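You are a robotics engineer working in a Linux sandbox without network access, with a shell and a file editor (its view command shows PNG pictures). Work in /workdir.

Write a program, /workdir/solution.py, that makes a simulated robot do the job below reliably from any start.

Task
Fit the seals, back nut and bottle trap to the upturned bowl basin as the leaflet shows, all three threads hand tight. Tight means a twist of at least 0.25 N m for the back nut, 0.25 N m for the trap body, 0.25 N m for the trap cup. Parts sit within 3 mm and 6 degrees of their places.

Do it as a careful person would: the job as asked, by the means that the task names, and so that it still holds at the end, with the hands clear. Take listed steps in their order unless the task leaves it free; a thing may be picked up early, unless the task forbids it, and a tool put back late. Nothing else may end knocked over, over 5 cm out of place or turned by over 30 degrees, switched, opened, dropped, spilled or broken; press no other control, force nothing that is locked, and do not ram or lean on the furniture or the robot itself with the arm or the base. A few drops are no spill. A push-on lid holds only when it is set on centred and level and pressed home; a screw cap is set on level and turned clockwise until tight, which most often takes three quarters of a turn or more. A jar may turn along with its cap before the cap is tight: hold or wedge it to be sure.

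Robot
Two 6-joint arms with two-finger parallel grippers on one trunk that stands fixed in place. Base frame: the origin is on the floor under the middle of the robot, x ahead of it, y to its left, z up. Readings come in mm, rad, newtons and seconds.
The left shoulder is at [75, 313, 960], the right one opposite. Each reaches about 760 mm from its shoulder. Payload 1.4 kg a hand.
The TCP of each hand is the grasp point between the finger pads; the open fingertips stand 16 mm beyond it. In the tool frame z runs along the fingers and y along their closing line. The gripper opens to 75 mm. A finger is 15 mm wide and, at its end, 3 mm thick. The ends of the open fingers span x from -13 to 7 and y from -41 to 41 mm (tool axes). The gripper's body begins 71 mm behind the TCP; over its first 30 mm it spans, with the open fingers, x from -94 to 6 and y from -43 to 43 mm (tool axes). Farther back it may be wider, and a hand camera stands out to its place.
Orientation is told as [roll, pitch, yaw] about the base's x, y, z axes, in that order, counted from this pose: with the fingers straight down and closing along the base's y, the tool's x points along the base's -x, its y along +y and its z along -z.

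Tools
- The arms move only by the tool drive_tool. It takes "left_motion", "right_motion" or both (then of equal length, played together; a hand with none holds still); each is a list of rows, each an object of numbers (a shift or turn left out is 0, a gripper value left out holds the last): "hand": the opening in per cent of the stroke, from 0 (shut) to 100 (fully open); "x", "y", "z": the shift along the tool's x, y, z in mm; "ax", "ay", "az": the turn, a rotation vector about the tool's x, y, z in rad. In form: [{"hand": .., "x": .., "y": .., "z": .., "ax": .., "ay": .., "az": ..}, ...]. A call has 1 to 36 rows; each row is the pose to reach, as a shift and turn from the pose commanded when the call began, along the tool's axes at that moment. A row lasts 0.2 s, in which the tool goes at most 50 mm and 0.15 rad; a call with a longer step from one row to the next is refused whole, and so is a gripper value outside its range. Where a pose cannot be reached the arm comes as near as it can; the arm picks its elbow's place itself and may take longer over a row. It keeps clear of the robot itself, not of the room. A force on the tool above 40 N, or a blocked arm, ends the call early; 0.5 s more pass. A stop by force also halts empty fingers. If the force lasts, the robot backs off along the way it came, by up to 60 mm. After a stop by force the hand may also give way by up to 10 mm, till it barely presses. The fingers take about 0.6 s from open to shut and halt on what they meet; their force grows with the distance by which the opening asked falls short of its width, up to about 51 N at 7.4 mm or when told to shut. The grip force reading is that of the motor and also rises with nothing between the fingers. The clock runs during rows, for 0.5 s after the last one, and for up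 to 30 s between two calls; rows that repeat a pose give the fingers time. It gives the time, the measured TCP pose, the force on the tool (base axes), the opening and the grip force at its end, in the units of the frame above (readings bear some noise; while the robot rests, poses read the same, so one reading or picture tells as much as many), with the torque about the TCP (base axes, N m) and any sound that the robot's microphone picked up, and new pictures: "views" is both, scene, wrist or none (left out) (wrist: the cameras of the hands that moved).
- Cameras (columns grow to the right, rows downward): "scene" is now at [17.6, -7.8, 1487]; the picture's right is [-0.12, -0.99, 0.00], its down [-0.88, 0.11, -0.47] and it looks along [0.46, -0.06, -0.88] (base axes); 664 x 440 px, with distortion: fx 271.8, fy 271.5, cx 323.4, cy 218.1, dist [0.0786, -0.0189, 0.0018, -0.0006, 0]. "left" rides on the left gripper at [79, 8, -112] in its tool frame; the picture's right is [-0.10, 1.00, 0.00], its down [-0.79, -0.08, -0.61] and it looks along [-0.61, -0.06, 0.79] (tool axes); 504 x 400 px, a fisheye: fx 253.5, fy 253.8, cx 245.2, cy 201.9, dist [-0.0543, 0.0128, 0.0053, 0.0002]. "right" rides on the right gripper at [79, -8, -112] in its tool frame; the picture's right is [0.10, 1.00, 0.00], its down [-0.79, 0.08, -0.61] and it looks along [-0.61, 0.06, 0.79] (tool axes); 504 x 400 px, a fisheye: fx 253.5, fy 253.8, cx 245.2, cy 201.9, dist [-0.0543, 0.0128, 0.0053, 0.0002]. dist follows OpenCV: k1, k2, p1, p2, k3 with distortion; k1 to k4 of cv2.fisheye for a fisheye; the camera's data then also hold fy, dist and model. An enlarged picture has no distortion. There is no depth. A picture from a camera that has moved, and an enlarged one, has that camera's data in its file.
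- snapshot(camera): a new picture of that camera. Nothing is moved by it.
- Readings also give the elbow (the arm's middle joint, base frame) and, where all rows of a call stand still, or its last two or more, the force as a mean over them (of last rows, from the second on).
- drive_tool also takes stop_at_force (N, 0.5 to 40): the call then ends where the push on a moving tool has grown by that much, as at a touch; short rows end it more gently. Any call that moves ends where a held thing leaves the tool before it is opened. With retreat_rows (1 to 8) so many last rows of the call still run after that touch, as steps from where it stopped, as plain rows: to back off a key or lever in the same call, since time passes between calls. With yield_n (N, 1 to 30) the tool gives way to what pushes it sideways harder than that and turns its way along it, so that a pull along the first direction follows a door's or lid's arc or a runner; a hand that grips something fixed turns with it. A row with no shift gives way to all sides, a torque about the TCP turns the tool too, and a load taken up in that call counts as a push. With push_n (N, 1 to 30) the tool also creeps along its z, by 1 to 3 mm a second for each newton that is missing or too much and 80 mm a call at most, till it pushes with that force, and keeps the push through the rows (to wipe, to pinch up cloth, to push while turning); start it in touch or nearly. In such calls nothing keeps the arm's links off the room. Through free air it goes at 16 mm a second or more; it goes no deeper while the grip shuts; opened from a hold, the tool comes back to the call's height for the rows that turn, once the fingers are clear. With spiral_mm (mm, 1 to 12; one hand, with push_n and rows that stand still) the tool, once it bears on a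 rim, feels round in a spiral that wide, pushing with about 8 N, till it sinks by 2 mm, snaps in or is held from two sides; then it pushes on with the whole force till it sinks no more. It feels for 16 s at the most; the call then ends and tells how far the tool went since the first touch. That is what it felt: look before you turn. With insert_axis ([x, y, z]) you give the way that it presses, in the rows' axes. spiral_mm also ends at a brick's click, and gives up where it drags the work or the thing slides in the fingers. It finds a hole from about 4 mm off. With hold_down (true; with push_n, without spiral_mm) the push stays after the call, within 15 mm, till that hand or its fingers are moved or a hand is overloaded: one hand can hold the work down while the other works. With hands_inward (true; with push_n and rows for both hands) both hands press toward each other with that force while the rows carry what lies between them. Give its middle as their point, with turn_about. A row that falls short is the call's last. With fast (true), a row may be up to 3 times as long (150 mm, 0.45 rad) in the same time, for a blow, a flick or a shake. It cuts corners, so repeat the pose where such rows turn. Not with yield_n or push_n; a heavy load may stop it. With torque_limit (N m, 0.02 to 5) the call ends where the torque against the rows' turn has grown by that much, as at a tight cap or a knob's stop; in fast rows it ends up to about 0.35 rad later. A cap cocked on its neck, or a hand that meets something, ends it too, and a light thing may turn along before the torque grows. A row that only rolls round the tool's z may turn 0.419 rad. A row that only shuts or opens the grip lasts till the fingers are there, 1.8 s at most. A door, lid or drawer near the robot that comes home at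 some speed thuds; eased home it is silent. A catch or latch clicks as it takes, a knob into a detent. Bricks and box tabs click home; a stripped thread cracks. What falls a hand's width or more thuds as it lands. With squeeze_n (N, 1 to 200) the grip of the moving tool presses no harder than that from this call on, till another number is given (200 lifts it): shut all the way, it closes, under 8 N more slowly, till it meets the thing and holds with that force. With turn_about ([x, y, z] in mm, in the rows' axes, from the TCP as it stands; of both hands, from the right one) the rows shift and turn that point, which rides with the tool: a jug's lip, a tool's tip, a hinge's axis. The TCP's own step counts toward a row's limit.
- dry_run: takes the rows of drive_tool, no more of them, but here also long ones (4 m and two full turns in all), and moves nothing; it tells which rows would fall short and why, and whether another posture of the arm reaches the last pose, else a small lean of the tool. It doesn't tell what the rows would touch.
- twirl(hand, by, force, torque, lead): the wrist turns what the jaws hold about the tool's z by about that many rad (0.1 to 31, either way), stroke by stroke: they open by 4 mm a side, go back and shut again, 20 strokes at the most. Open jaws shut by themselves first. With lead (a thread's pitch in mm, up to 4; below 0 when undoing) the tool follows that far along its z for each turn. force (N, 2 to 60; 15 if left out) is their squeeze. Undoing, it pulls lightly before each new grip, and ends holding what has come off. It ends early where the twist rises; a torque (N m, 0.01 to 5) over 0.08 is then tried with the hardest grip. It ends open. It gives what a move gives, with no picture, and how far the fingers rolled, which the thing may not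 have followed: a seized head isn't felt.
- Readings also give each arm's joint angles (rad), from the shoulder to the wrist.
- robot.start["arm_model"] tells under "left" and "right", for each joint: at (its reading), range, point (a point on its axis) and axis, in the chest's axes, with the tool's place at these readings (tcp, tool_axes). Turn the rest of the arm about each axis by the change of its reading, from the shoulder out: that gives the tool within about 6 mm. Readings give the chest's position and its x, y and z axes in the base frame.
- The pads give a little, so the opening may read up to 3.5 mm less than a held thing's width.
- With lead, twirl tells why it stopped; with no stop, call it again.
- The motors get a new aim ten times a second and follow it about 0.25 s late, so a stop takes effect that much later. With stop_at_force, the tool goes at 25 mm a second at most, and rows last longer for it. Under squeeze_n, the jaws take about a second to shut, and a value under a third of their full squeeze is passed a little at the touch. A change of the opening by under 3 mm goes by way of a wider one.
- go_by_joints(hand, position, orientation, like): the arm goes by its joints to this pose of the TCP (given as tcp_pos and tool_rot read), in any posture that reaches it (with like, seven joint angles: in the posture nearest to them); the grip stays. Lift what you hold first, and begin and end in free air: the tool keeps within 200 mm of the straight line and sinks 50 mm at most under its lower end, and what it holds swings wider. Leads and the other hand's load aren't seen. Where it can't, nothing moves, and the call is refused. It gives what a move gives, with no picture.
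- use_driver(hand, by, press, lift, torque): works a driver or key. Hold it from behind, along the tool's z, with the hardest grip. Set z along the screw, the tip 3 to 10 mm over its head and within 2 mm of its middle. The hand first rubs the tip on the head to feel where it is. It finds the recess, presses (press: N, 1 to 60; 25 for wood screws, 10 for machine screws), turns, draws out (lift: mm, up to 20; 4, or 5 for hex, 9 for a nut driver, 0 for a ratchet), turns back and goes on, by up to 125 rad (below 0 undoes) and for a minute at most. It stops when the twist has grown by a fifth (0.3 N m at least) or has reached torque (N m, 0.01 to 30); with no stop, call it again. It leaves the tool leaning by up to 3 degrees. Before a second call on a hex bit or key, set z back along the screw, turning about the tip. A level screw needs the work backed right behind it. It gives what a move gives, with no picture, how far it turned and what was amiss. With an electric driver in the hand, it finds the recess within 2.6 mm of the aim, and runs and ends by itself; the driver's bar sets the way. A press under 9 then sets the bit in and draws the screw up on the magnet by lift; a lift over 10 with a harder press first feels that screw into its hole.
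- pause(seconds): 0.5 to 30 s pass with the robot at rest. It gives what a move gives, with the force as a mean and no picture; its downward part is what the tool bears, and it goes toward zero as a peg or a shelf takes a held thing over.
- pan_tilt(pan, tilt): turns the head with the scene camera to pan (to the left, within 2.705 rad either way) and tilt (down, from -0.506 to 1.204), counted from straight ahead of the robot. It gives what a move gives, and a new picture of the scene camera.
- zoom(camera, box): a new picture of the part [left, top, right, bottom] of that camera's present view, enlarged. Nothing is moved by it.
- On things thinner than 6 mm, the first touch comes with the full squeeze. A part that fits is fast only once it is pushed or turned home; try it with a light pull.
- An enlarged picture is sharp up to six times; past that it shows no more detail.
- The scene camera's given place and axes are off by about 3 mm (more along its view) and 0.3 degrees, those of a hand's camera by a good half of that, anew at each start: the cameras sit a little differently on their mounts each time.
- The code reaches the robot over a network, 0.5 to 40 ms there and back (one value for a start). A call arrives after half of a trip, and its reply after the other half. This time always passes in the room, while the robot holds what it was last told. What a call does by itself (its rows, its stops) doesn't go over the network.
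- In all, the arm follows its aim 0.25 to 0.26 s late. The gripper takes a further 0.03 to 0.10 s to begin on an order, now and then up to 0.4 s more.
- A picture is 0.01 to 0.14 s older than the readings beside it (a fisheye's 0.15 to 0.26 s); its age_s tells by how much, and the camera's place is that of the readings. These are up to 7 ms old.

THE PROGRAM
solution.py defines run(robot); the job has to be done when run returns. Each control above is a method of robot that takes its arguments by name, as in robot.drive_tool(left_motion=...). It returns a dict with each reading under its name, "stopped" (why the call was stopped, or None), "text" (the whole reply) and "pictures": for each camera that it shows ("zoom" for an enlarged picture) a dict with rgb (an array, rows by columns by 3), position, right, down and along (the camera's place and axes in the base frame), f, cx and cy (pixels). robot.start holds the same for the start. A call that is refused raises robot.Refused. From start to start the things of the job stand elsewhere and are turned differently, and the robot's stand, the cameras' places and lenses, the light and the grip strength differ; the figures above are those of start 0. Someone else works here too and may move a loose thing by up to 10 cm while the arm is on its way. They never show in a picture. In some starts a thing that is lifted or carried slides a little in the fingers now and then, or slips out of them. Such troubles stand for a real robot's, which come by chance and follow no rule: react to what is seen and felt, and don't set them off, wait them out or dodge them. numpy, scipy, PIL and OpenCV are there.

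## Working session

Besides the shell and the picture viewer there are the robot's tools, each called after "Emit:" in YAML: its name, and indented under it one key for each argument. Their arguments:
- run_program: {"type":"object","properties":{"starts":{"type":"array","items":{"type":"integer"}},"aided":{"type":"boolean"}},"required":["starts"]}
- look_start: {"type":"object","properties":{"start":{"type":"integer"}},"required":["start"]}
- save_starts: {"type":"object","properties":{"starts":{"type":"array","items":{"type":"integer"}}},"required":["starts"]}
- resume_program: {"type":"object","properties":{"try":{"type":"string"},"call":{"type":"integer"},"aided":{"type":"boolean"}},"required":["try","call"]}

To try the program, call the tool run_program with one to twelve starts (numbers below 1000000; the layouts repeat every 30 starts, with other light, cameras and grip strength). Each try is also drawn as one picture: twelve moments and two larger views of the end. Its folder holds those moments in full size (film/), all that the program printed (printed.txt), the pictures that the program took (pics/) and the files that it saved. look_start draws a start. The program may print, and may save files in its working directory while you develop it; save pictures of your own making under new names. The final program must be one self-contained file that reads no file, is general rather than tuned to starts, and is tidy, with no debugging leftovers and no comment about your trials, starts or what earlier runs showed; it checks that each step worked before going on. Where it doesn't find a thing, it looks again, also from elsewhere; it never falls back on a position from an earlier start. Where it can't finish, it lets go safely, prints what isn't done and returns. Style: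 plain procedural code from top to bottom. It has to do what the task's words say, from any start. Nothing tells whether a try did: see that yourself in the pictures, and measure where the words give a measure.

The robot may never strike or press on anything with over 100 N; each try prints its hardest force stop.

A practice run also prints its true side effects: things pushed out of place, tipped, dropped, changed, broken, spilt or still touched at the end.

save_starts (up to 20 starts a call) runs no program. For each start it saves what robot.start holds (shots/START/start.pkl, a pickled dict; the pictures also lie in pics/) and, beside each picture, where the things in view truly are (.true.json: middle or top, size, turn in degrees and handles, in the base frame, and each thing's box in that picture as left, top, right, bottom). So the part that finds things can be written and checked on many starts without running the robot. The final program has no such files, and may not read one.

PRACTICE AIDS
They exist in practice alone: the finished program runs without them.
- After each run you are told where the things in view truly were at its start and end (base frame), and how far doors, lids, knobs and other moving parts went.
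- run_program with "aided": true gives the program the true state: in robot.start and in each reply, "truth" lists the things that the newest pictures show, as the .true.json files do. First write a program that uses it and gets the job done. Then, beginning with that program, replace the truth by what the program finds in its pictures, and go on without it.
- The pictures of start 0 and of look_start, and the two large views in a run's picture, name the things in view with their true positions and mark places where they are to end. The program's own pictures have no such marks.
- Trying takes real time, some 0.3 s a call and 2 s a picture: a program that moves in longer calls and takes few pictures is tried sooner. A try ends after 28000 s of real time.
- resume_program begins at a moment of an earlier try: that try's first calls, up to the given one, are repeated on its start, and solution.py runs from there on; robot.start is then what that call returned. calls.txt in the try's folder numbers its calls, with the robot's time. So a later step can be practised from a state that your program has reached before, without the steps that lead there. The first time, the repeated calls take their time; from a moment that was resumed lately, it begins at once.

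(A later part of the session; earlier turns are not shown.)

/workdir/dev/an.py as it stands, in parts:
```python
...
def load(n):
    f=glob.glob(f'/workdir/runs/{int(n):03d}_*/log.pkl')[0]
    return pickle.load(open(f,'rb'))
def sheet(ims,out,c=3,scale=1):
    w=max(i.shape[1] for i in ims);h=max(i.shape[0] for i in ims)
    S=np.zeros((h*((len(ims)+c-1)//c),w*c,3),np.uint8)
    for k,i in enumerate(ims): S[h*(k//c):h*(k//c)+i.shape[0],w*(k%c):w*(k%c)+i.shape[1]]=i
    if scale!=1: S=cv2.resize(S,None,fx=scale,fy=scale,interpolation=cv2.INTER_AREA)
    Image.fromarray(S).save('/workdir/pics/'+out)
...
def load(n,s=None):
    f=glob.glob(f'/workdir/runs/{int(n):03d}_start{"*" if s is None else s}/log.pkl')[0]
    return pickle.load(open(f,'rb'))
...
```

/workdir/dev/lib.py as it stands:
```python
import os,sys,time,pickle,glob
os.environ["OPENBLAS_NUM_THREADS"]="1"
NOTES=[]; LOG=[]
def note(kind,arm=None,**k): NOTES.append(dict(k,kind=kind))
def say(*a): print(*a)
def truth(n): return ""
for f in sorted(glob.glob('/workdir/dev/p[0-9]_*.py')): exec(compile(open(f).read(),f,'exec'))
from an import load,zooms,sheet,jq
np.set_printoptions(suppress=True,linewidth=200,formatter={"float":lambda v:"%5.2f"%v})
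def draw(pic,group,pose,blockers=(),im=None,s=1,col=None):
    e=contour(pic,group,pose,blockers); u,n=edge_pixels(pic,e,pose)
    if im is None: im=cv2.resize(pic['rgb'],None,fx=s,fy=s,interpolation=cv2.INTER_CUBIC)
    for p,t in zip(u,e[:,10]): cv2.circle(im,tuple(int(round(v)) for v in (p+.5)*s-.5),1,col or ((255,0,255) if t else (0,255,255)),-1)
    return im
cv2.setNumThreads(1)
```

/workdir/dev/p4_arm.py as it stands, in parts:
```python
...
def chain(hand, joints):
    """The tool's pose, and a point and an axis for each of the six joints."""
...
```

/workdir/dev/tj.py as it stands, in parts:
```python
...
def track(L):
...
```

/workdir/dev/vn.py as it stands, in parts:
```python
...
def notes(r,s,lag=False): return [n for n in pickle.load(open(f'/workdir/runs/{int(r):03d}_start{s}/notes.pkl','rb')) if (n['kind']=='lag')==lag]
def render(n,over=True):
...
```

Emit:
run_program:
  starts: [209,193,181,199,207,185,188,190,194,201,204,206]
  aided: true

```text
start 209: the program ran to its end; ended at 265 s after 118 calls; force stops 0; side effects: none; picture: runs/019_start209/film.png
truly, at the start (base frame, mm): thick seal middle [412.0, 195.0, 729.0], turned -64.0 degrees; slip washer middle [212.0, 258.0, 742.0], turned -46.0 degrees; stepped washer middle [264.0, 204.0, 745.0], turned -46.0 degrees; dip tube middle [358.0, -77.0, 756.0], turned -135.0 degrees; cup seal middle [316.0, 150.0, 742.0], turned -46.0 degrees; back nut middle [284.0, 37.0, 731.0], turned 126.0 degrees; trap cup middle [684.0, -262.0, 751.0], turned -130.0 degrees; washer board middle [264.0, 204.0, 732.0], turned -46.0 degrees; bowl basin middle [520.0, 25.0, 782.0], turned -45.0 degrees
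truly, at the end (base frame, mm): thick seal middle [520.0, 24.0, 804.0], turned -94.0 degrees; slip washer middle [212.0, 258.0, 742.0], turned -46.0 degrees; stepped washer middle [264.0, 204.0, 745.0], turned -46.0 degrees; dip tube middle [358.0, -77.0, 756.0], turned -135.0 degrees; cup seal middle [316.0, 150.0, 742.0], turned -46.0 degrees; back nut middle [284.0, 37.0, 731.0], turned 126.0 degrees; trap body middle [699.0, -133.0, 758.0], turned -178.0 degrees; trap cup middle [684.0, -262.0, 751.0], turned -130.0 degrees; washer board middle [264.0, 204.0, 732.0], turned -46.0 degrees; bowl basin middle [520.0, 25.0, 782.0], turned -45.0 degrees
Trying to fit the slip washer: the basin isn't where it stood.
Trying to fit the slip washer: the fingers missed it.
Trying to fit the slip washer: it is nowhere to be seen.
Trying to fit the slip washer: it is nowhere to be seen.
Trying to fit the slip washer: it is nowhere to be seen.
Not done: fit the slip washer, fit the back nut, tighten the back nut, fit the stepped washer, fit the trap body, tighten the trap body, fit the dip tube, fit the cup seal, fit the trap cup, tighten the trap cup.

start 193: the program ran to its end; ended at 489 s after 277 calls; force stops 0; side effects: none; picture: runs/019_start193/film.png
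truly, at the start (base frame, mm): thick seal middle [502.0, 477.0, 729.0], turned -97.0 degrees; slip washer middle [617.0, 346.0, 742.0], turned -123.0 degrees; stepped washer middle [576.0, 283.0, 745.0], turned -123.0 degrees; dip tube middle [483.0, -125.0, 756.0], turned -80.0 degrees; cup seal middle [535.0, 220.0, 742.0], turned -123.0 degrees; back nut middle [749.0, 221.0, 731.0], turned -75.0 degrees; trap body middle [548.0, -247.0, 758.0], turned 109.0 degrees; trap cup middle [699.0, -193.0, 751.0], turned 17.0 degrees; washer board middle [576.0, 283.0, 732.0], turned -123.0 degrees
truly, at the end (base frame, mm): thick seal middle [642.0, -5.0, 835.0], turned -141.0 degrees; slip washer middle [617.0, 346.0, 742.0], turned -123.0 degrees; stepped washer middle [576.0, 283.0, 745.0], turned -123.0 degrees; dip tube middle [483.0, -125.0, 756.0], turned -80.0 degrees; cup seal middle [535.0, 220.0, 742.0], turned -123.0 degrees; back nut middle [749.0, 221.0, 731.0], turned -75.0 degrees; trap body middle [548.0, -247.0, 758.0], turned 109.0 degrees; trap cup middle [699.0, -193.0, 751.0], turned 17.0 degrees
Trying to fit the thick seal: it won't go onto the stack.
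Trying to fit the thick seal: it is nowhere to be seen.
Trying to fit the thick seal: it is nowhere to be seen.
Trying to fit the thick seal: it is nowhere to be seen.
Trying to fit the thick seal: it is nowhere to be seen.
Not done: fit the thick seal, fit the slip washer, fit the back nut, tighten the back nut, fit the stepped washer, fit the trap body, tighten the trap body, fit the dip tube, fit the cup seal, fit the trap cup, tighten the trap cup.

start 181: the program ran to its end; ended at 1387 s after 652 calls; force stops 0; side effects: none; picture: runs/019_start181/film.png
truly, at the start (base frame, mm): thick seal middle [693.0, 251.0, 729.0], turned 141.0 degrees; slip washer middle [438.0, 249.0, 742.0], turned -80.0 degrees; stepped washer middle [451.0, 175.0, 745.0], turned -80.0 degrees; dip tube middle [648.0, -455.0, 756.0], turned -11.0 degrees; cup seal middle [464.0, 102.0, 742.0], turned -80.0 degrees; back nut middle [355.0, -138.0, 731.0], turned -86.0 degrees; trap body middle [461.0, -448.0, 758.0], turned 115.0 degrees; trap cup middle [578.0, -390.0, 751.0], turned -117.0 degrees; washer board middle [451.0, 175.0, 732.0], turned -80.0 degrees; bowl basin middle [535.0, -150.0, 782.0], turned -90.0 degrees
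truly, at the end (base frame, mm): thick seal middle [535.0, -150.0, 803.0], turned 114.0 degrees; slip washer middle [534.0, -150.0, 810.0], turned -86.0 degrees; stepped washer middle [535.0, -150.0, 837.0], turned -118.0 degrees; dip tube middle [536.0, -150.0, 892.0], turned 17.0 degrees; cup seal middle [536.0, -150.0, 883.0], turned -108.0 degrees; back nut middle [535.0, -150.0, 818.0], turned -77.0 degrees; trap body middle [531.0, -155.0, 864.0], turned 146.0 degrees; trap cup middle [535.0, -150.0, 911.0], turned -95.0 degrees
Trying to fit the thick seal: it doesn't sit in the hand as it did.
All parts are seen in their seats, and all three threads were felt to be tight.

start 199: the program ran to its end; ended at 1219 s after 571 calls; force stops 0; side effects: none; picture: runs/019_start199/film.png
truly, at the start (base frame, mm): thick seal middle [665.0, 129.0, 729.0], turned -163.0 degrees; slip washer middle [508.0, 212.0, 742.0], turned -96.0 degrees; stepped washer middle [501.0, 137.0, 745.0], turned -96.0 degrees; dip tube middle [654.0, -325.0, 756.0], turned -148.0 degrees; cup seal middle [494.0, 63.0, 742.0], turned -96.0 degrees; back nut middle [355.0, -16.0, 731.0], turned 150.0 degrees; trap body middle [546.0, -368.0, 758.0], turned -51.0 degrees; trap cup middle [594.0, -539.0, 751.0], turned -151.0 degrees
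truly, at the end (base frame, mm): thick seal middle [535.0, -151.0, 803.0], turned -141.0 degrees; slip washer middle [535.0, -150.0, 810.0], turned -86.0 degrees; stepped washer middle [534.0, -151.0, 837.0], turned -127.0 degrees; dip tube middle [535.0, -151.0, 892.0], turned -130.0 degrees; cup seal middle [535.0, -149.0, 883.0], turned -118.0 degrees; back nut middle [535.0, -150.0, 818.0], turned 100.0 degrees; trap body middle [538.0, -145.0, 864.0], turned -32.0 degrees; trap cup middle [535.0, -150.0, 911.0], turned -122.0 degrees
Trying to fit the dip tube: it isn't where it lay.
All parts are seen in their seats, and all three threads were felt to be tight.

start 207: the program ran to its end; ended at 1291 s after 620 calls; force stops 0; side effects: none; picture: runs/019_start207/film.png
truly, at the start (base frame, mm): thick seal middle [562.0, 283.0, 729.0], turned -18.0 degrees; slip washer middle [458.0, 302.0, 742.0], turned -96.0 degrees; stepped washer middle [450.0, 228.0, 745.0], turned -96.0 degrees; dip tube middle [373.0, -360.0, 756.0], turned -44.0 degrees; cup seal middle [442.0, 153.0, 742.0], turned -96.0 degrees; back nut middle [580.0, 159.0, 731.0], turned -61.0 degrees; trap body middle [494.0, -265.0, 758.0], turned 63.0 degrees; trap cup middle [491.0, -439.0, 751.0], turned 113.0 degrees; bowl basin middle [535.0, -50.0, 782.0], turned -90.0 degrees; washer board middle [450.0, 228.0, 732.0], turned -96.0 degrees
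truly, at the end (base frame, mm): thick seal middle [535.0, -51.0, 803.0], turned -58.0 degrees; slip washer middle [535.0, -51.0, 810.0], turned 174.0 degrees; stepped washer middle [536.0, -50.0, 837.0], turned -78.0 degrees; dip tube middle [536.0, -51.0, 892.0], turned -5.0 degrees; cup seal middle [535.0, -50.0, 883.0], turned -117.0 degrees; back nut middle [535.0, -50.0, 818.0], turned -80.0 degrees; trap body middle [529.0, -50.0, 864.0], turned 84.0 degrees; trap cup middle [535.0, -50.0, 911.0], turned 155.0 degrees
All parts are seen in their seats, and all three threads were felt to be tight.

start 185: the program ran to its end; ended at 1306 s after 624 calls; force stops 0; side effects: none; picture: runs/019_start185/film.png
truly, at the start (base frame, mm): thick seal middle [631.0, 121.0, 729.0], turned -105.0 degrees; slip washer middle [482.0, 308.0, 742.0], turned -106.0 degrees; stepped washer middle [462.0, 235.0, 745.0], turned -106.0 degrees; dip tube middle [426.0, -409.0, 756.0], turned -120.0 degrees; cup seal middle [442.0, 163.0, 742.0], turned -106.0 degrees; back nut middle [695.0, 235.0, 731.0], turned -53.0 degrees; trap body middle [527.0, -301.0, 758.0], turned -174.0 degrees; trap cup middle [393.0, -306.0, 751.0], turned 68.0 degrees; bowl basin middle [535.0, -100.0, 782.0], turned -90.0 degrees; washer board middle [462.0, 235.0, 732.0], turned -106.0 degrees
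truly, at the end (base frame, mm): thick seal middle [535.0, -101.0, 803.0], turned -144.0 degrees; slip washer middle [534.0, -101.0, 810.0], turned 178.0 degrees; stepped washer middle [534.0, -101.0, 837.0], turned 173.0 degrees; dip tube middle [535.0, -101.0, 892.0], turned -82.0 degrees; cup seal middle [535.0, -100.0, 883.0], turned -128.0 degrees; back nut middle [534.0, -100.0, 818.0], turned -76.0 degrees; trap body middle [536.0, -106.0, 864.0], turned -162.0 degrees; trap cup middle [534.0, -100.0, 911.0], turned 81.0 degrees
Trying to fit the thick seal: it isn't where it lay.
All parts are seen in their seats, and all three threads were felt to be tight.

start 188: the program ran to its end; ended at 132 s after 58 calls; force stops 0; side effects: none; picture: runs/019_start188/film.png
truly, at the start (base frame, mm): thick seal middle [715.0, 174.0, 729.0], turned -74.0 degrees; slip washer middle [575.0, 309.0, 742.0], turned -103.0 degrees; stepped washer middle [558.0, 236.0, 745.0], turned -103.0 degrees; dip tube middle [438.0, -467.0, 756.0], turned 45.0 degrees; cup seal middle [541.0, 162.0, 742.0], turned -103.0 degrees; back nut middle [438.0, 223.0, 731.0], turned -127.0 degrees; trap body middle [479.0, -330.0, 758.0], turned 71.0 degrees; trap cup middle [621.0, -327.0, 751.0], turned -42.0 degrees; bowl basin middle [585.0, -100.0, 782.0], turned -90.0 degrees
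truly, at the end (base frame, mm): thick seal middle [814.0, 188.0, 729.0], turned -80.0 degrees; slip washer middle [575.0, 309.0, 742.0], turned -103.0 degrees; stepped washer middle [558.0, 236.0, 745.0], turned -103.0 degrees; dip tube middle [438.0, -467.0, 756.0], turned 45.0 degrees; cup seal middle [541.0, 162.0, 742.0], turned -103.0 degrees; back nut middle [438.0, 223.0, 731.0], turned -127.0 degrees; trap body middle [479.0, -330.0, 758.0], turned 71.0 degrees; trap cup middle [621.0, -327.0, 751.0], turned -42.0 degrees
Trying to fit the thick seal: it isn't where it lay.
Trying to fit the thick seal: neither arm can bring it to the basin.
Trying to fit the thick seal: neither arm can bring it to the basin.
Trying to fit the thick seal: neither arm can bring it to the basin.
Trying to fit the thick seal: neither arm can bring it to the basin.
Not done: fit the thick seal, fit the slip washer, fit the back nut, tighten the back nut, fit the stepped washer, fit the trap body, tighten the trap body, fit the dip tube, fit the cup seal, fit the trap cup, tighten the trap cup.

start 190: the program ran to its end; ended at 260 s after 84 calls; force stops 0; side effects: none; picture: runs/019_start190/film.png
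truly, at the start (base frame, mm): thick seal middle [557.0, 237.0, 729.0], turned -32.0 degrees; slip washer middle [364.0, 186.0, 742.0], turned -84.0 degrees; stepped washer middle [372.0, 112.0, 745.0], turned -84.0 degrees; dip tube middle [566.0, -576.0, 756.0], turned -81.0 degrees; cup seal middle [380.0, 37.0, 742.0], turned -84.0 degrees; back nut middle [669.0, 86.0, 731.0], turned 125.0 degrees; trap body middle [541.0, -482.0, 758.0], turned 88.0 degrees; trap cup middle [637.0, -430.0, 751.0], turned 104.0 degrees; washer board middle [372.0, 112.0, 732.0], turned -84.0 degrees
truly, at the end (base frame, mm): thick seal middle [557.0, 237.0, 729.0], turned -32.0 degrees; slip washer middle [364.0, 186.0, 742.0], turned -84.0 degrees; stepped washer middle [372.0, 112.0, 745.0], turned -84.0 degrees; dip tube middle [566.0, -576.0, 756.0], turned -81.0 degrees; cup seal middle [380.0, 37.0, 742.0], turned -84.0 degrees; back nut middle [669.0, 86.0, 731.0], turned 125.0 degrees; trap body middle [541.0, -482.0, 758.0], turned 88.0 degrees; trap cup middle [637.0, -430.0, 751.0], turned 104.0 degrees
Trying to fit the thick seal: the basin isn't where it stood.
Trying to fit the thick seal: the basin isn't where it stood.
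Trying to fit the thick seal: the basin isn't where it stood.
Trying to fit the thick seal: the basin isn't where it stood.
Trying to fit the thick seal: the basin isn't where it stood.
Not done: fit the thick seal, fit the slip washer, fit the back nut, tighten the back nut, fit the stepped washer, fit the trap body, tighten the trap body, fit the dip tube, fit the cup seal, fit the trap cup, tighten the trap cup.

start 194: the program ran to its end; ended at 1438 s after 693 calls; force stops 0; side effects: none; picture: runs/019_start194/film.png
truly, at the start (base frame, mm): thick seal middle [515.0, 323.0, 729.0], turned -178.0 degrees; slip washer middle [558.0, 196.0, 742.0], turned -100.0 degrees; stepped washer middle [545.0, 122.0, 745.0], turned -100.0 degrees; dip tube middle [662.0, -445.0, 756.0], turned 115.0 degrees; cup seal middle [532.0, 48.0, 742.0], turned -100.0 degrees; back nut middle [711.0, 217.0, 731.0], turned 2.0 degrees; trap body middle [587.0, -355.0, 758.0], turned 115.0 degrees; trap cup middle [471.0, -381.0, 751.0], turned 179.0 degrees; bowl basin middle [585.0, -150.0, 782.0], turned -90.0 degrees; washer board middle [545.0, 122.0, 732.0], turned -100.0 degrees
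truly, at the end (base frame, mm): thick seal middle [585.0, -150.0, 803.0], turned 151.0 degrees; slip washer middle [585.0, -150.0, 810.0], turned -97.0 degrees; stepped washer middle [586.0, -150.0, 837.0], turned -120.0 degrees; dip tube middle [586.0, -150.0, 892.0], turned 146.0 degrees; cup seal middle [585.0, -150.0, 883.0], turned -116.0 degrees; back nut middle [585.0, -150.0, 818.0], turned -17.0 degrees; trap body middle [581.0, -155.0, 864.0], turned 136.0 degrees; trap cup middle [585.0, -150.0, 911.0], turned -159.0 degrees
All parts are seen in their seats, and all three threads were felt to be tight.

start 201: the program ran to its end; ended at 1229 s after 564 calls; force stops 0; side effects: none; picture: runs/019_start201/film.png
truly, at the start (base frame, mm): thick seal middle [603.0, 182.0, 729.0], turned 122.0 degrees; slip washer middle [430.0, 307.0, 742.0], turned -77.0 degrees; stepped washer middle [447.0, 234.0, 745.0], turned -77.0 degrees; dip tube middle [419.0, -545.0, 756.0], turned -176.0 degrees; cup seal middle [464.0, 161.0, 742.0], turned -77.0 degrees; back nut middle [351.0, 32.0, 731.0], turned -84.0 degrees; trap body middle [560.0, -347.0, 758.0], turned 81.0 degrees; trap cup middle [389.0, -367.0, 751.0], turned -112.0 degrees; washer board middle [447.0, 234.0, 732.0], turned -77.0 degrees
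truly, at the end (base frame, mm): thick seal middle [534.0, -101.0, 803.0], turned 123.0 degrees; slip washer middle [535.0, -101.0, 810.0], turned -84.0 degrees; stepped washer middle [535.0, -100.0, 837.0], turned -79.0 degrees; dip tube middle [536.0, -100.0, 892.0], turned -126.0 degrees; cup seal middle [535.0, -101.0, 883.0], turned -105.0 degrees; back nut middle [535.0, -100.0, 818.0], turned -140.0 degrees; trap body middle [529.0, -102.0, 864.0], turned 102.0 degrees; trap cup middle [535.0, -100.0, 911.0], turned -90.0 degrees; washer board middle [447.0, 234.0, 732.0], turned -77.0 degrees
All parts are seen in their seats, and all three threads were felt to be tight.

start 204: the program ran to its end; ended at 1304 s after 639 calls; force stops 0; side effects: none; picture: runs/019_start204/film.png
truly, at the start (base frame, mm): thick seal middle [639.0, 74.0, 729.0], turned 6.0 degrees; slip washer middle [395.0, 280.0, 742.0], turned -72.0 degrees; stepped washer middle [418.0, 209.0, 745.0], turned -72.0 degrees; dip tube middle [680.0, -308.0, 756.0], turned -86.0 degrees; cup seal middle [441.0, 138.0, 742.0], turned -72.0 degrees; back nut middle [545.0, 132.0, 731.0], turned -12.0 degrees; trap body middle [423.0, -328.0, 758.0], turned -140.0 degrees; trap cup middle [459.0, -477.0, 751.0], turned -65.0 degrees; bowl basin middle [535.0, -100.0, 782.0], turned -90.0 degrees; washer board middle [418.0, 209.0, 732.0], turned -72.0 degrees
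truly, at the end (base frame, mm): thick seal middle [534.0, -100.0, 803.0], turned -14.0 degrees; slip washer middle [534.0, -101.0, 810.0], turned -86.0 degrees; stepped washer middle [534.0, -101.0, 837.0], turned -122.0 degrees; dip tube middle [535.0, -99.0, 892.0], turned -67.0 degrees; cup seal middle [535.0, -100.0, 883.0], turned -106.0 degrees; back nut middle [535.0, -100.0, 818.0], turned -81.0 degrees; trap body middle [540.0, -104.0, 864.0], turned -129.0 degrees; trap cup middle [535.0, -100.0, 911.0], turned -33.0 degrees; washer board middle [418.0, 209.0, 732.0], turned -72.0 degrees
All parts are seen in their seats, and all three threads were felt to be tight.

start 206: the program ran to its end; ended at 1637 s after 868 calls; force stops 0; side effects: none; picture: runs/019_start206/film.png
truly, at the start (base frame, mm): thick seal middle [582.0, 129.0, 729.0], turned -167.0 degrees; slip washer middle [392.0, 269.0, 742.0], turned -69.0 degrees; stepped washer middle [419.0, 199.0, 745.0], turned -69.0 degrees; dip tube middle [490.0, -278.0, 756.0], turned 9.0 degrees; cup seal middle [446.0, 129.0, 742.0], turned -69.0 degrees; back nut middle [358.0, -158.0, 731.0], turned -65.0 degrees; trap body middle [500.0, -438.0, 758.0], turned 48.0 degrees; trap cup middle [565.0, -306.0, 751.0], turned -71.0 degrees; bowl basin middle [535.0, -100.0, 782.0], turned -90.0 degrees; washer board middle [419.0, 199.0, 732.0], turned -69.0 degrees
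truly, at the end (base frame, mm): thick seal middle [535.0, -100.0, 803.0], turned -168.0 degrees; slip washer middle [535.0, -101.0, 810.0], turned -86.0 degrees; stepped washer middle [535.0, -100.0, 837.0], turned -117.0 degrees; dip tube middle [536.0, -100.0, 893.0], turned 20.0 degrees; cup seal middle [406.0, -17.0, 727.0], turned -123.0 degrees; back nut middle [535.0, -100.0, 818.0], turned -78.0 degrees; trap body middle [529.0, -99.0, 864.0], turned 80.0 degrees; trap cup middle [565.0, -306.0, 751.0], turned -71.0 degrees
Trying to fit the back nut: it isn't where it lay.
Trying to fit the cup seal: it won't go onto the stack.
Trying to fit the cup seal: the fingers missed it.
Trying to fit the cup seal: the fingers missed it.
Trying to fit the cup seal: the fingers missed it.
Trying to fit the cup seal: the fingers missed it.
Not done: fit the cup seal, fit the trap cup, tighten the trap cup.
```

```bash
cd /workdir/runs; echo 190; cut -c1-330 019_start190/trace.txt | head -24; echo 209; awk '/# slip washer/{p=1} p' 019_start209/trace.txt | cut -c1-170 | head -32
```

```text
190
8s c12 n1 survey -0.10 [535.48 -149.28 726.72] [('thick s', array([559.00, 239.00, 727.00]), 0.88), ('slip wa', array([366.00, 189.00, 742.00]), 0.76), ('back nu', array([671.00, 87.00, 727.00]), 0.92), ('stepped', array([374.00, 114.00, 742.00]), 0.74), ('trap bo', array([546.00, -481.00, 727.00]), 0.77), ('dip tub', array([564
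8s c12 n1 # thick seal 0.57 left [47.50 -10.00 -40.00]
8s c12 n1   travel left [528.52 -143.44 915.63] 1 59.00
40s c15 n1   fingers [-0.56 -1.68 0.48] 0.94
40s c16 n2   stack [0.38 -9.03 -1.02] [3.56 -4.88 -0.00] 0.14
40s c16 n3   stack [4.79 -30.39 23.55] [-3.52 -4.55 0.00] 0.26
40s c16 n3 ## FAILED fit thick seal the basin isn't where it stood
48s c18 n3   travel left [230.43 500.25 1006.00] 1 63.25
58s c29 n5 survey 0.10 [534.96 -149.46 726.56] [('thick s', array([559.00, 238.00, 727.00]), 0.89), ('slip wa', array([366.00, 189.00, 742.00]), 0.76), ('back nu', array([671.00, 87.00, 727.00]), 0.93), ('stepped', array([373.00, 114.00, 742.00]), 0.73), ('trap bo', array([546.00, -482.00, 727.00]), 0.78), ('dip tub', array([564
58s c29 n5 # thick seal 0.58 left [47.50 -10.00 -40.00]
58s c29 n5   travel left [527.99 -143.62 915.47] 1 59.00
88s c32 n5   fingers [0.01 0.00 -0.01] 0.95
88s c33 n6   stack [-11.72 -23.26 20.08] [-4.13 0.15 -0.00] 0.16
88s c33 n7   stack [-0.92 -26.85 26.20] [-2.85 -1.93 0.00] 0.26
88s c33 n7 ## FAILED fit thick seal the basin isn't where it stood
98s c35 n7   travel left [230.43 500.25 1006.00] 1 60.61
108s c45 n9 survey -0.25 [535.94 -149.10 727.00] [('thick s', array([560.00, 239.00, 727.00]), 0.87), ('slip wa', array([367.00, 189.00, 742.00]), 0.73), ('back nu', array([672.00, 87.00, 727.00]), 0.93), ('stepped', array([374.00, 114.00, 742.00]), 0.74), ('trap bo', array([547.00, -481.00, 727.00]), 0.77), ('dip tub', array([5
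108s c45 n9 # thick seal 0.56 left [47.50 -10.00 -40.00]
108s c45 n9   travel left [528.97 -143.26 915.91] 1 59.00
142s c48 n9   fingers [-0.00 0.02 -0.03] 0.95
142s c49 n10   stack [-8.48 -27.52 16.00] [-3.26 0.85 0.01] 0.18
142s c49 n11   stack [-2.05 -26.72 25.55] [-2.01 -1.65 0.00] 0.26
142s c49 n11 ## FAILED fit thick seal the basin isn't where it stood
152s c51 n11   travel left [230.43 500.25 1006.00] 1 62.01
209
121s c54 n19 # slip washer 0.10 right [55.00 106.94 40.00]
121s c54 n19   travel left [230.43 500.25 1006.00] 4 26.42
133s c55 n19   travel right [514.03 21.51 907.28] 1 58.61
140s c57 n19   fingers [2.52 0.29 -2.36] 0.95
140s c58 n20   stack [7.12 9.47 22.34] [-0.14 -4.73 -0.04] 0.33
140s c58 n21   stack [-0.90 4.81 24.97] [-3.92 1.29 0.05] 0.34
140s c58 n21 ## FAILED fit slip washer the basin isn't where it stood
149s c60 n21   travel right [230.43 -500.25 1006.00] 1 60.23
156s c68 n23 survey 0.10 [521.80 26.04 719.10] [('slip wa', array([213.00, 258.00, 734.00]), 0.67), ('back nu', array([286.00, 37.00, 719.00]), 0.86), ('stepped', array([
156s c68 n23 # slip washer 0.10 right [55.00 106.99 40.00]
156s c68 n23   travel right [513.93 21.49 908.01] 1 58.95
185s c70 n23   fingers [-0.01 0.01 -0.03] 0.90
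185s c71 n24   stack [6.59 7.93 21.88] [-0.90 -3.16 0.10] 0.52
185s c71 n24   travel right [512.85 27.62 908.01] 1 38.58
191s c73 n25   stack [-0.28 7.50 0.98] [1.58 -1.97 -0.17] 0.85
191s c73 n25   travel right [518.69 17.50 908.01] 1 34.86
197s c75 n26   stack [2.83 3.32 1.58] [0.25 -1.43 -0.13] 0.86
197s c75 n26   travel right [215.21 249.62 783.01] 9 27.97
204s c77 n27   part slip washer [-0.14 11.48 5.81] [1.20 -0.03 0.00] 0.82 T[212.0, 258.0] z15 yaw-46 tilt0
209s c79 n28   part slip washer [-2.70 -3.46 -3.80] [-0.50 0.29 0.00] 0.80 T[212.0, 258.0] z15 yaw-46 tilt0
227s c89 n28   grip 0.10 12.10
227s c89 n28 ## FAILED fit slip washer the fingers missed it
230s c91 n28   travel right [230.43 -500.25 1006.00] 1 29.82
234s c98 n31 survey -0.25 [521.96 26.05 717.73] [('trap bo', array([702.00, -125.00, 718.00]), 0.79), ('dip tub', array([686.00, -246.00, 718.00]), 0.49)]
239s c100 n32 survey 0.30 [521.96 26.05 717.73] [('trap bo', array([705.00, -126.00, 718.00]), 0.82), ('dip tub', array([686.00, -246.00, 718.00]), 0.49)]
242s c101 n33 survey -0.60 [521.96 26.05 717.73] [('trap bo', array([705.00, -126.00, 718.00]), 0.82), ('dip tub', array([686.00, -246.00, 718.00]), 0.49)]
242s c101 n33 ## FAILED fit slip washer it is nowhere to be seen
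246s c105 n35 survey 0.00 [522.05 26.13 718.46] [('trap bo', array([703.00, -125.00, 718.00]), 0.84), ('dip tub', array([686.00, -245.00, 718.00]), 0.49)]
251s c108 n36 survey 0.50 [522.05 26.13 718.46] [('trap bo', array([703.00, -125.00, 718.00]), 0.84), ('dip tub', array([686.00, -245.00, 718.00]), 0.49)]
254s c109 n37 survey -0.50 [522.05 26.13 718.46] [('trap bo', array([703.00, -125.00, 718.00]), 0.84), ('dip tub', array([686.00, -245.00, 718.00]), 0.49)]
254s c109 n37 ## FAILED fit slip washer it is nowhere to be seen
257s c113 n39 survey -0.15 [521.98 26.10 718.05] [('trap cu', array([688.00, -261.00, 718.00]), 0.71), ('trap bo', array([703.00, -125.00, 718.00]), 0.81)]
```

```bash
cd /workdir/runs; echo 193; grep -v "held\|  stack" 019_start193/trace.txt | cut -c1-130 | head -70
```

```text
193
8s c12 n1 survey -0.10 [641.08 1.51 723.11] [('thick s', array([508.00, 480.00, 723.00]), 0.85), ('slip wa', array([624.00, 348.00
8s c12 n1 # thick seal 0.58 left [47.50 20.00 -30.00]
8s c12 n1   travel left [632.54 4.61 912.02] 1 59.00
33s c14 n1   fingers [1.84 -0.73 -0.49] 0.96
33s c15 n2   travel left [635.24 8.47 912.02] 1 52.51
38s c17 n3   travel left [631.99 1.51 912.02] 1 50.44
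43s c19 n4   travel left [501.80 477.41 777.98] 3 25.20
50s c21 n5   part thick seal [-7.24 0.71 0.46] [0.19 0.02 0.00] 0.82 T[502.0, 477.0] z0 yaw-97 tilt0
52s c23 n6   part thick seal [-0.03 0.79 0.58] [0.02 -0.18 0.00] 0.93 T[502.0, 477.0] z0 yaw-97 tilt0
57s c25 n6   grip 55.60 36.20
59s c27 n7   travel left [636.38 4.25 876.67] 8 35.66
80s c39 n11   miss [-1.25 -2.64 0.05] [-0.41 0.19 -0.43] 4.49
91s c48 n13   miss [0.04 -0.83 0.03] [0.17 -0.03 0.22] 2.82
94s c51 n15   miss [-0.05 0.08 0.03] [0.36 0.04 0.57] 3.37
94s c51 n15   truth T[636.0, -1.0] z117 yaw-147 tilt0
99s c53 n15     sink 0.00 114.20 111.19
100s c54 n15     sink 1.00 111.19 109.86
102s c55 n15     sink 2.00 109.86 108.69
103s c56 n15     sink 3.00 108.69 106.69
105s c57 n15     sink 0.00 106.69 107.04
107s c58 n15     sink 1.00 107.04 107.30
108s c59 n15     sink 2.00 107.30 106.38
110s c60 n15     sink 3.00 106.38 106.48
110s c61 n17   put [1.10 -0.80 110.35] 7.27 73.83 T[637.0, -1.0] z105 yaw-148 tilt7
116s c63 n17     sink 0.00 115.58 112.50
118s c64 n17     sink 1.00 112.50 112.74
119s c65 n17     sink 2.00 112.74 111.84
121s c66 n17     sink 3.00 111.84 109.77
123s c67 n17     sink 0.00 109.77 110.81
124s c68 n17     sink 1.00 110.81 111.34
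126s c69 n17     sink 2.00 111.34 111.40
128s c70 n17     sink 3.00 111.40 110.47
129s c71 n17     sink 4.00 110.47 110.43
131s c72 n17     sink 5.00 110.43 109.16
131s c73 n20   put [-0.08 -0.27 111.07] 3.08 73.63 T[636.0, -1.0] z103 yaw-149 tilt9
138s c75 n20     sink 0.00 107.10 106.22
140s c76 n20     sink 1.00 106.22 105.87
141s c77 n20     sink 2.00 105.87 105.90
143s c78 n20     sink 3.00 105.90 104.37
145s c79 n20     sink 4.00 104.37 103.12
147s c80 n20     sink 5.00 103.12 103.66
147s c81 n23   put [-4.48 4.04 102.57] 9.70 75.98 T[635.0, 0.0] z95 yaw-149 tilt10
153s c83 n25   miss [3.96 -2.94 13.17] [-0.80 -1.71 -0.10] 2.50
165s c92 n27   miss [2.47 -1.63 11.13] [-0.47 -1.60 0.06] 2.50
177s c101 n29   miss [2.17 -2.11 9.56] [-0.09 -1.68 0.64] 2.50
189s c110 n31   miss [2.16 -0.50 8.10] [0.07 -1.70 0.80] 2.50
200s c119 n33   miss [1.32 -1.33 6.57] [-0.09 -1.89 0.72] 2.50
212s c128 n35   miss [-2.63 1.09 -4.72] [-0.02 -2.27 0.82] 5.00
218s c132 n35   truth T[637.0, -2.0] z117 yaw-150 tilt2
222s c134 n35     sink 0.00 115.23 112.46
223s c135 n35     sink 1.00 112.46 113.02
225s c136 n35     sink 2.00 113.02 111.80
226s c137 n35     sink 3.00 111.80 112.18
226s c138 n37   put [1.41 0.00 113.35] 2.59 73.46 T[639.0, -2.0] z111 yaw-150 tilt3
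229s c140 n39   miss [1.47 -2.11 2.71] [0.03 -0.29 -0.21] 2.50
240s c149 n41   miss [1.06 0.33 0.03] [0.33 0.33 0.19] 2.50
246s c154 n43   miss [0.35 -0.53 0.02] [0.32 0.48 -0.08] 3.25
246s c154 n43   truth T[640.0, -3.0] z117 yaw-149 tilt0
250s c156 n43     sink 0.00 113.47 111.54
252s c157 n43     sink 1.00 111.54 112.12
253s c158 n43     sink 2.00 112.12 112.40
255s c159 n43     sink 3.00 112.40 110.75
255s c160 n45   put [7.00 -3.26 114.00] 0.36 73.42 T[644.0, -5.0] z114 yaw-149 tilt0
258s c162 n47   miss [0.72 -1.20 3.94] [-0.22 -0.74 0.09] 2.50
268s c170 n49   miss [4.24 0.45 1.13] [0.17 -0.01 0.35] 2.50
278s c179 n51   miss [1.00 0.15 1.08] [0.40 1.14 -0.45] 2.50
288s c187 n53   miss [0.15 -0.29 0.58] [0.39 1.36 -0.54] 2.50
288s c187 n53   truth T[641.0, -2.0] z116 yaw-149 tilt1
292s c189 n53     sink 0.00 112.37 112.21
294s c190 n53     sink 1.00 112.21 112.59
```

```bash
cd /workdir/dev && rm -f ../pics/a.png && python3 - <<'E'
from vn import *
A=notes(19,190); B=notes(19,209)
def g(n): return render({**n,'seen':n['guess']})
ims=[g(A[2]),render(A[3]),g(B[20]),render(B[24]),render(B[27]),render(B[28])]
sheet(ims,'a.png',3,1)
print(A[2]['terms'],np.degrees(A[2]['read']),np.degrees(B[20]['read']))
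E
```

```text
[ 0.00  0.00  0.00  0.00  0.00  0.00  0.00  0.00  0.00  0.00  0.00  0.00  0.00  0.00  0.00] [-44.81 50.48 61.31 12.89 86.09 -2.92] [36.90 31.28 96.37 -2.29 95.40  3.90]
```

View /workdir/pics/a.png

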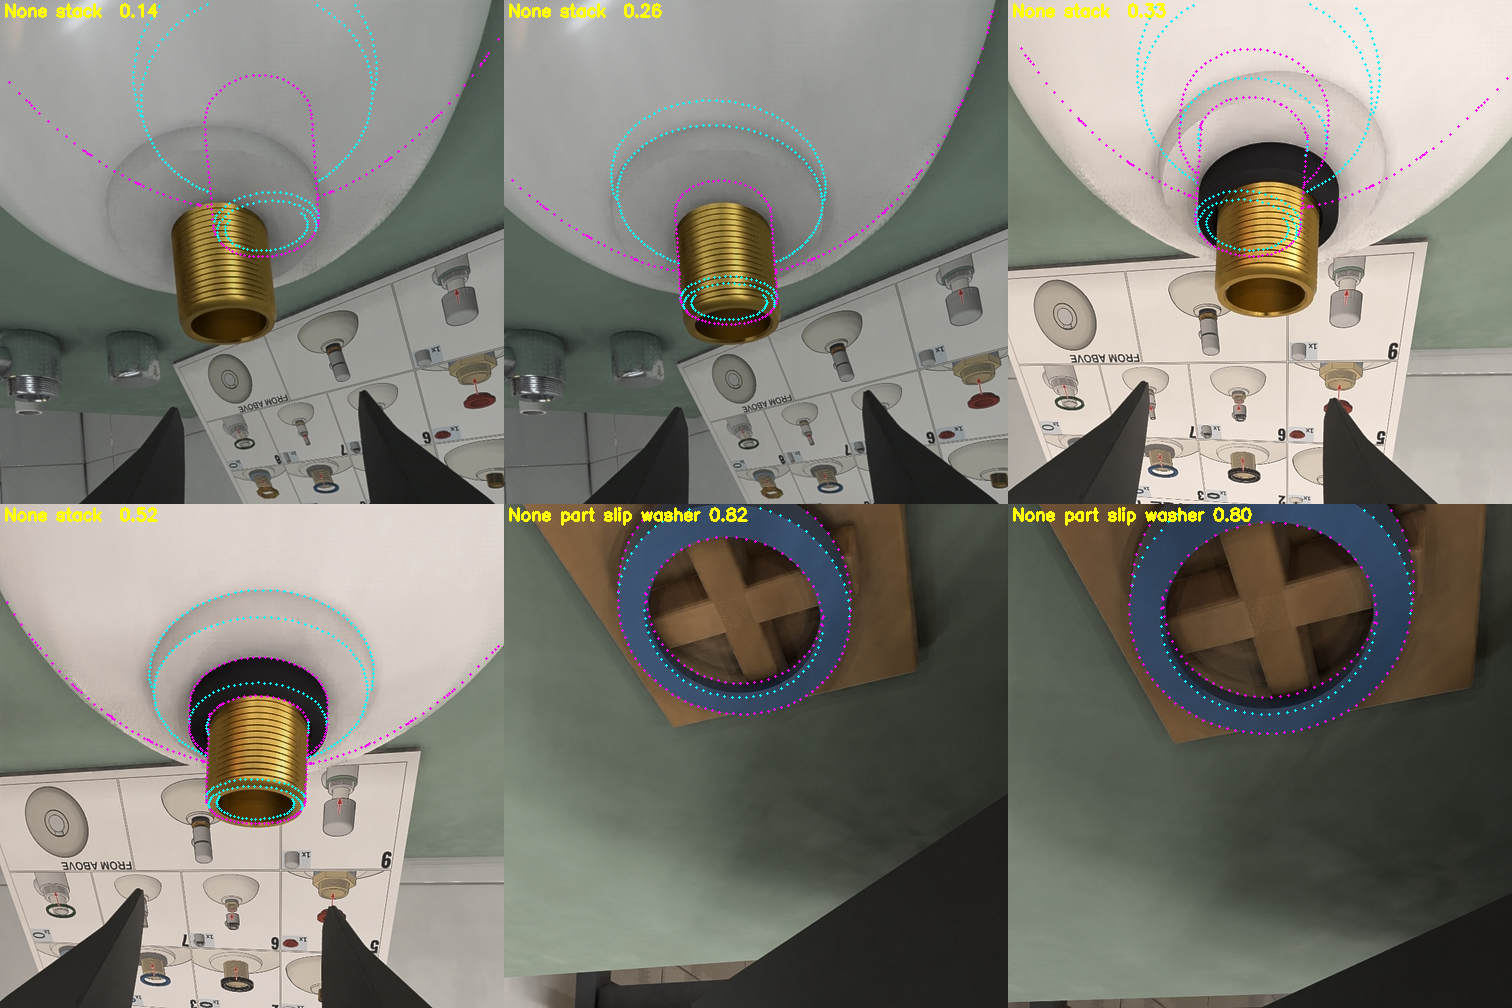

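```bash
cd /workdir/dev && python3 - <<'E'
from tj import *
L=load(19,209); T=track(L)
for c in (76,78,80,81):
    t=T[c]
    if t: print(c,len(t['aims']),np.degrees(t['aims'][-1]),np.degrees(t['read']),t['room'],t['F'],t['text'][:420].replace('\n',' | '))
t=T[76]; print(np.degrees(t['aims'][::3]))
for c in (76,):
    tool,pts,_=chain('right',T[c]['aims'][-1]); print(pts,tool[:3,3])
    tool,pts,_=chain('right',T[c]['read']); print(pts,tool[:3,3])
E
cd ../runs; for d in 018* 019*; do echo $d $(grep -A1 "fingers \[" $d/trace.txt | grep stack | cut -d' ' -f7-9 | head -3); done
```

```text
76 33 [69.27 50.54 91.57 -14.26 59.89 -27.39] [69.61 39.30 88.29  0.17 59.70 -27.27] 101.53382397099936 [0.4, 0.0, 2.9] t: 203.8 | left_tcp_pos: [227.4, 500.3, 1014.7] | left_tool_rot: [0.016, -0.052, 0.515] | left_force: [-0.2, 0.0, 0.2] | left_ft_torque: [0.06, 0.0, 0.01] | left_gripper_width: 74.8 | left_finger_force: 0.1 | left_joint angles: [-0.824, 0.075, 0.0, 1.604, 1.41, 1.569, -0.309] | left_elbow: [86.8, 328.2, 1222.0] | right_tcp_pos: [197.6, 260.9, 891.2] | right_tool_rot: [-0.162, -1.003, 2.044] | right_force: [0.4, 0.0, 2.9] | right_ft_torque: 
78 19 [69.38 54.56 87.61 -15.87 59.89 -27.82] [69.61 43.60 85.03 -2.52 59.87 -27.39] 101.5338239709992 [-0.2, -0.1, 2.7] t: 208.6 | left_tcp_pos: [227.3, 500.3, 1014.7] | left_tool_rot: [0.016, -0.051, 0.515] | left_force: [-0.6, -1.0, 0.3] | left_ft_torque: [0.03, 0.02, -0.02] | left_gripper_width: 74.8 | left_finger_force: 0.1 | left_joint angles: [-0.824, 0.075, 0.0, 1.602, 1.41, 1.569, -0.311] | left_elbow: [86.8, 328.2, 1222.0] | right_tcp_pos: [204.9, 277.9, 879.7] | right_tool_rot: [-0.213, -1.023, 2.086] | right_force: [-0.2, -0.1, 2.7] | right_ft_tor
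80 27 [69.38 56.64 89.56 -19.26 59.29 -27.72] [69.61 41.02 85.49  0.57 59.87 -27.39] 100.48012376091144 [-0.6, 0.9, 2.9] t: 212.5 | left_tcp_pos: [227.3, 500.3, 1014.7] | left_tool_rot: [0.016, -0.051, 0.515] | left_force: [0.2, -0.7, -0.6] | left_ft_torque: [0.07, 0.0, 0.01] | left_gripper_width: 74.8 | left_finger_force: 0.1 | left_joint angles: [-0.824, 0.075, 0.0, 1.602, 1.41, 1.569, -0.311] | left_elbow: [86.8, 328.2, 1222.0] | right_tcp_pos: [201.9, 270.6, 893.1] | right_tool_rot: [-0.187, -1.01, 2.063] | right_force: [-0.6, 0.9, 2.9] | right_ft_torque:
81 5 [70.32 49.64 89.63 -6.26 63.23 -28.50] [70.02 40.11 82.39 13.52 63.20 -28.30] 107.36322382037807 [-0.3, -0.7, -2.9] t: 214.0 | left_tcp_pos: [227.3, 500.3, 1014.7] | left_tool_rot: [0.016, -0.051, 0.515] | left_force: [0.0, -0.4, -0.5] | left_ft_torque: [0.05, -0.01, 0.02] | left_gripper_width: 74.8 | left_finger_force: 0.0 | left_joint angles: [-0.824, 0.075, 0.0, 1.602, 1.41, 1.569, -0.311] | left_elbow: [86.8, 328.2, 1222.0] | right_tcp_pos: [199.2, 247.3, 886.9] | right_tool_rot: [-0.068, -0.871, 1.939] | right_force: [-0.3, -0.7, -2.9] | right_ft_to
[[27.92 32.92 86.80  9.09 57.10 -30.06]
 [27.92 30.31 81.52 16.99 57.10 -30.06]
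 [30.07 31.71 81.39 15.98 57.82 -29.39]
 [39.66 33.55 80.73 14.57 58.90 -28.36]
 [50.82 34.21 79.94 13.96 59.43 -27.83]
 [61.98 34.87 79.15 13.36 59.96 -27.29]
 [69.42 35.31 78.62 12.96 60.32 -26.94]
 [69.42 38.17 86.09  4.52 60.32 -26.94]
 [69.42 42.25 89.84 -3.30 60.32 -26.94]
 [69.42 47.39 91.87 -10.45 60.32 -26.94]
 [69.42 51.33 92.19 -14.80 60.32 -26.94]]
[[60.00 -300.00 960.00]
 [67.08 -281.29 960.00]
 [139.21 -90.66 1127.78]
 [209.22 94.35 971.28]
 [229.89 149.00 925.87]
 [229.89 149.00 925.87]] [202.80 263.64 800.51]
[[60.00 -300.00 960.00]
 [66.97 -281.25 960.00]
 [125.22 -124.50 1164.28]
 [205.59 91.78 1062.34]
 [225.96 146.61 1017.02]
 [225.96 146.61 1017.02]] [197.63 261.25 891.93]
018_start0 [2.72 1.37 8.38] [-0.26 8.11 6.93]
018_start122 [-4.52 -6.14 3.68] [0.73 17.25 8.14]
018_start133 [-2.40 -9.73 9.83] [4.15 2.58 14.46]
018_start143 [-4.62 -24.38 14.01] [2.62 3.49 9.90]
019_start181 [-1.27 -8.85 10.90] [4.83 -5.55 2.79]
019_start185 [5.92 7.85 -4.22] [-1.37 -3.19 -0.78]
019_start188 [-1.67 -1.92 -1.19]
019_start190 [0.38 -9.03 -1.02] [-11.72 -23.26 20.08] [-8.48 -27.52 16.00]
019_start193 [-0.31 -6.82 7.87]
019_start194 [0.64 -25.29 18.26] [3.69 -14.14 -4.36]
019_start199 [-3.26 -2.86 7.46] [-6.75 -5.11 4.62]
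019_start201 [-0.50 -7.44 3.98] [2.84 3.72 6.79]
019_start204 [7.56 -0.72 20.34] [11.60 8.48 20.70]
019_start206 [3.68 -13.68 19.26] [-3.31 -0.41 0.43]
019_start207 [2.86 -6.61 13.39] [-10.84 -6.89 -1.71]
019_start209 [5.04 -13.32 17.67] [7.12 9.47 22.34] [6.59 7.93 21.88]
```

```bash
cd /workdir/dev && rm -f ../pics/a.png && python3 - <<'E'
from tj import *
L=load(19,209); T=track(L)
for c in (76,78,80,91):
    t=T[c]; print(c,np.degrees(t['aims'][-1]-t['read']),[l for l in t['text'].split('\n') if not l.startswith(('left_','right_','t:','chest','head','truth'))][:4], L[c][2].keys() if c==76 else '')
import collections
cnt=collections.Counter()
for d in sorted(glob.glob('../runs/019*')):
    s=d.split('start')[1]; L=load(19,s); T=track(L); o=[]
    for c,t in enumerate(T):
        if t:
            e=np.degrees(abs(t['aims'][-1]-t['read']))
            if e[:3].max()>4: o.append((c,int(e[:3].max())))
            for l in t['text'].split('\n'):
                if not l.startswith(('left_','right_','t:','chest','head','truth')): cnt[''.join(ch for ch in l[:90] if not ch.isdigit())]+=1
    print(s,o[:10])
for k,v in cnt.most_common(12): print(v,k)
N=notes(19,209); v=[n for n in N if n['kind']=='view']
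sheet([np.ascontiguousarray(v[1]['view']['rgb']),np.ascontiguousarray(v[2]['view']['rgb'])],'a.png',2,1)
E
```

```text
76 [-0.34 11.23  3.28 -14.43  0.19 -0.12] ["right hand out of reach, approached as far as the arm can: row 25 (row 25: the arm would meet the robot's body; short by 16.0 mm and 0.0 rad)", "right joints allow a turn about the tool's z of: [2.618, 0.0]"] dict_keys(['stopped', 'text', 't', 'left_tcp_pos', 'left_tool_rot', 'left_force', 'left_ft_torque', 'left_gripper_width', 'left_finger_force', 'left_joint angles', 'left_elbow', 'right_tcp_pos', 'right_tool_rot', 'right_force', 'right_ft_torque', 'right_gripper_width', 'right_finger_force', 'right_joint angles', 'right_elbow', 'right hand out of reach, approached as far as the arm can', "right joints allow a turn about the tool's z of", 'chest position', 'chest axes', 'head pan, tilt', 'truth', 'pictures'])
78 [-0.23 10.96  2.58 -13.35  0.02 -0.43] ["right hand out of reach, approached as far as the arm can: row 19 (row 19: the arm would meet the robot's body; short by 3.0 mm and 0.017 rad)", "right joints allow a turn about the tool's z of: [2.618, -0.349]"] 
80 [-0.23 15.61  4.08 -19.83 -0.58 -0.33] ["right hand out of reach, approached as far as the arm can: row 15 (row 15: the arm would meet the robot's body; short by 3.0 mm and 0.017 rad)", "right joints allow a turn about the tool's z of: [2.618, -1.047]"] 
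91 [ 0.07 -10.31 33.06 -21.73 -0.29 -0.27] ["right joints allow a turn about the tool's z of: [0.0, -1.396]"] 
181 [(90, 4)]
185 []
188 []
190 []
193 []
194 []
199 [(71, 4)]
201 []
204 []
206 []
207 []
209 [(76, 11), (78, 10), (80, 15), (81, 9), (82, 9), (83, 9), (84, 10), (85, 10), (86, 11), (87, 14)]
3446 right joints allow a turn about the tool's z of: [., -.]
1077 left joints allow a turn about the tool's z of: [., -.]
3 right hand out of reach, approached as far as the arm can: row  (row : the arm would m
2 right joints allow a turn about the tool's z of: [., .]
2 right hand out of reach, approached as far as the arm can: row  (row : the arm can't tak
```

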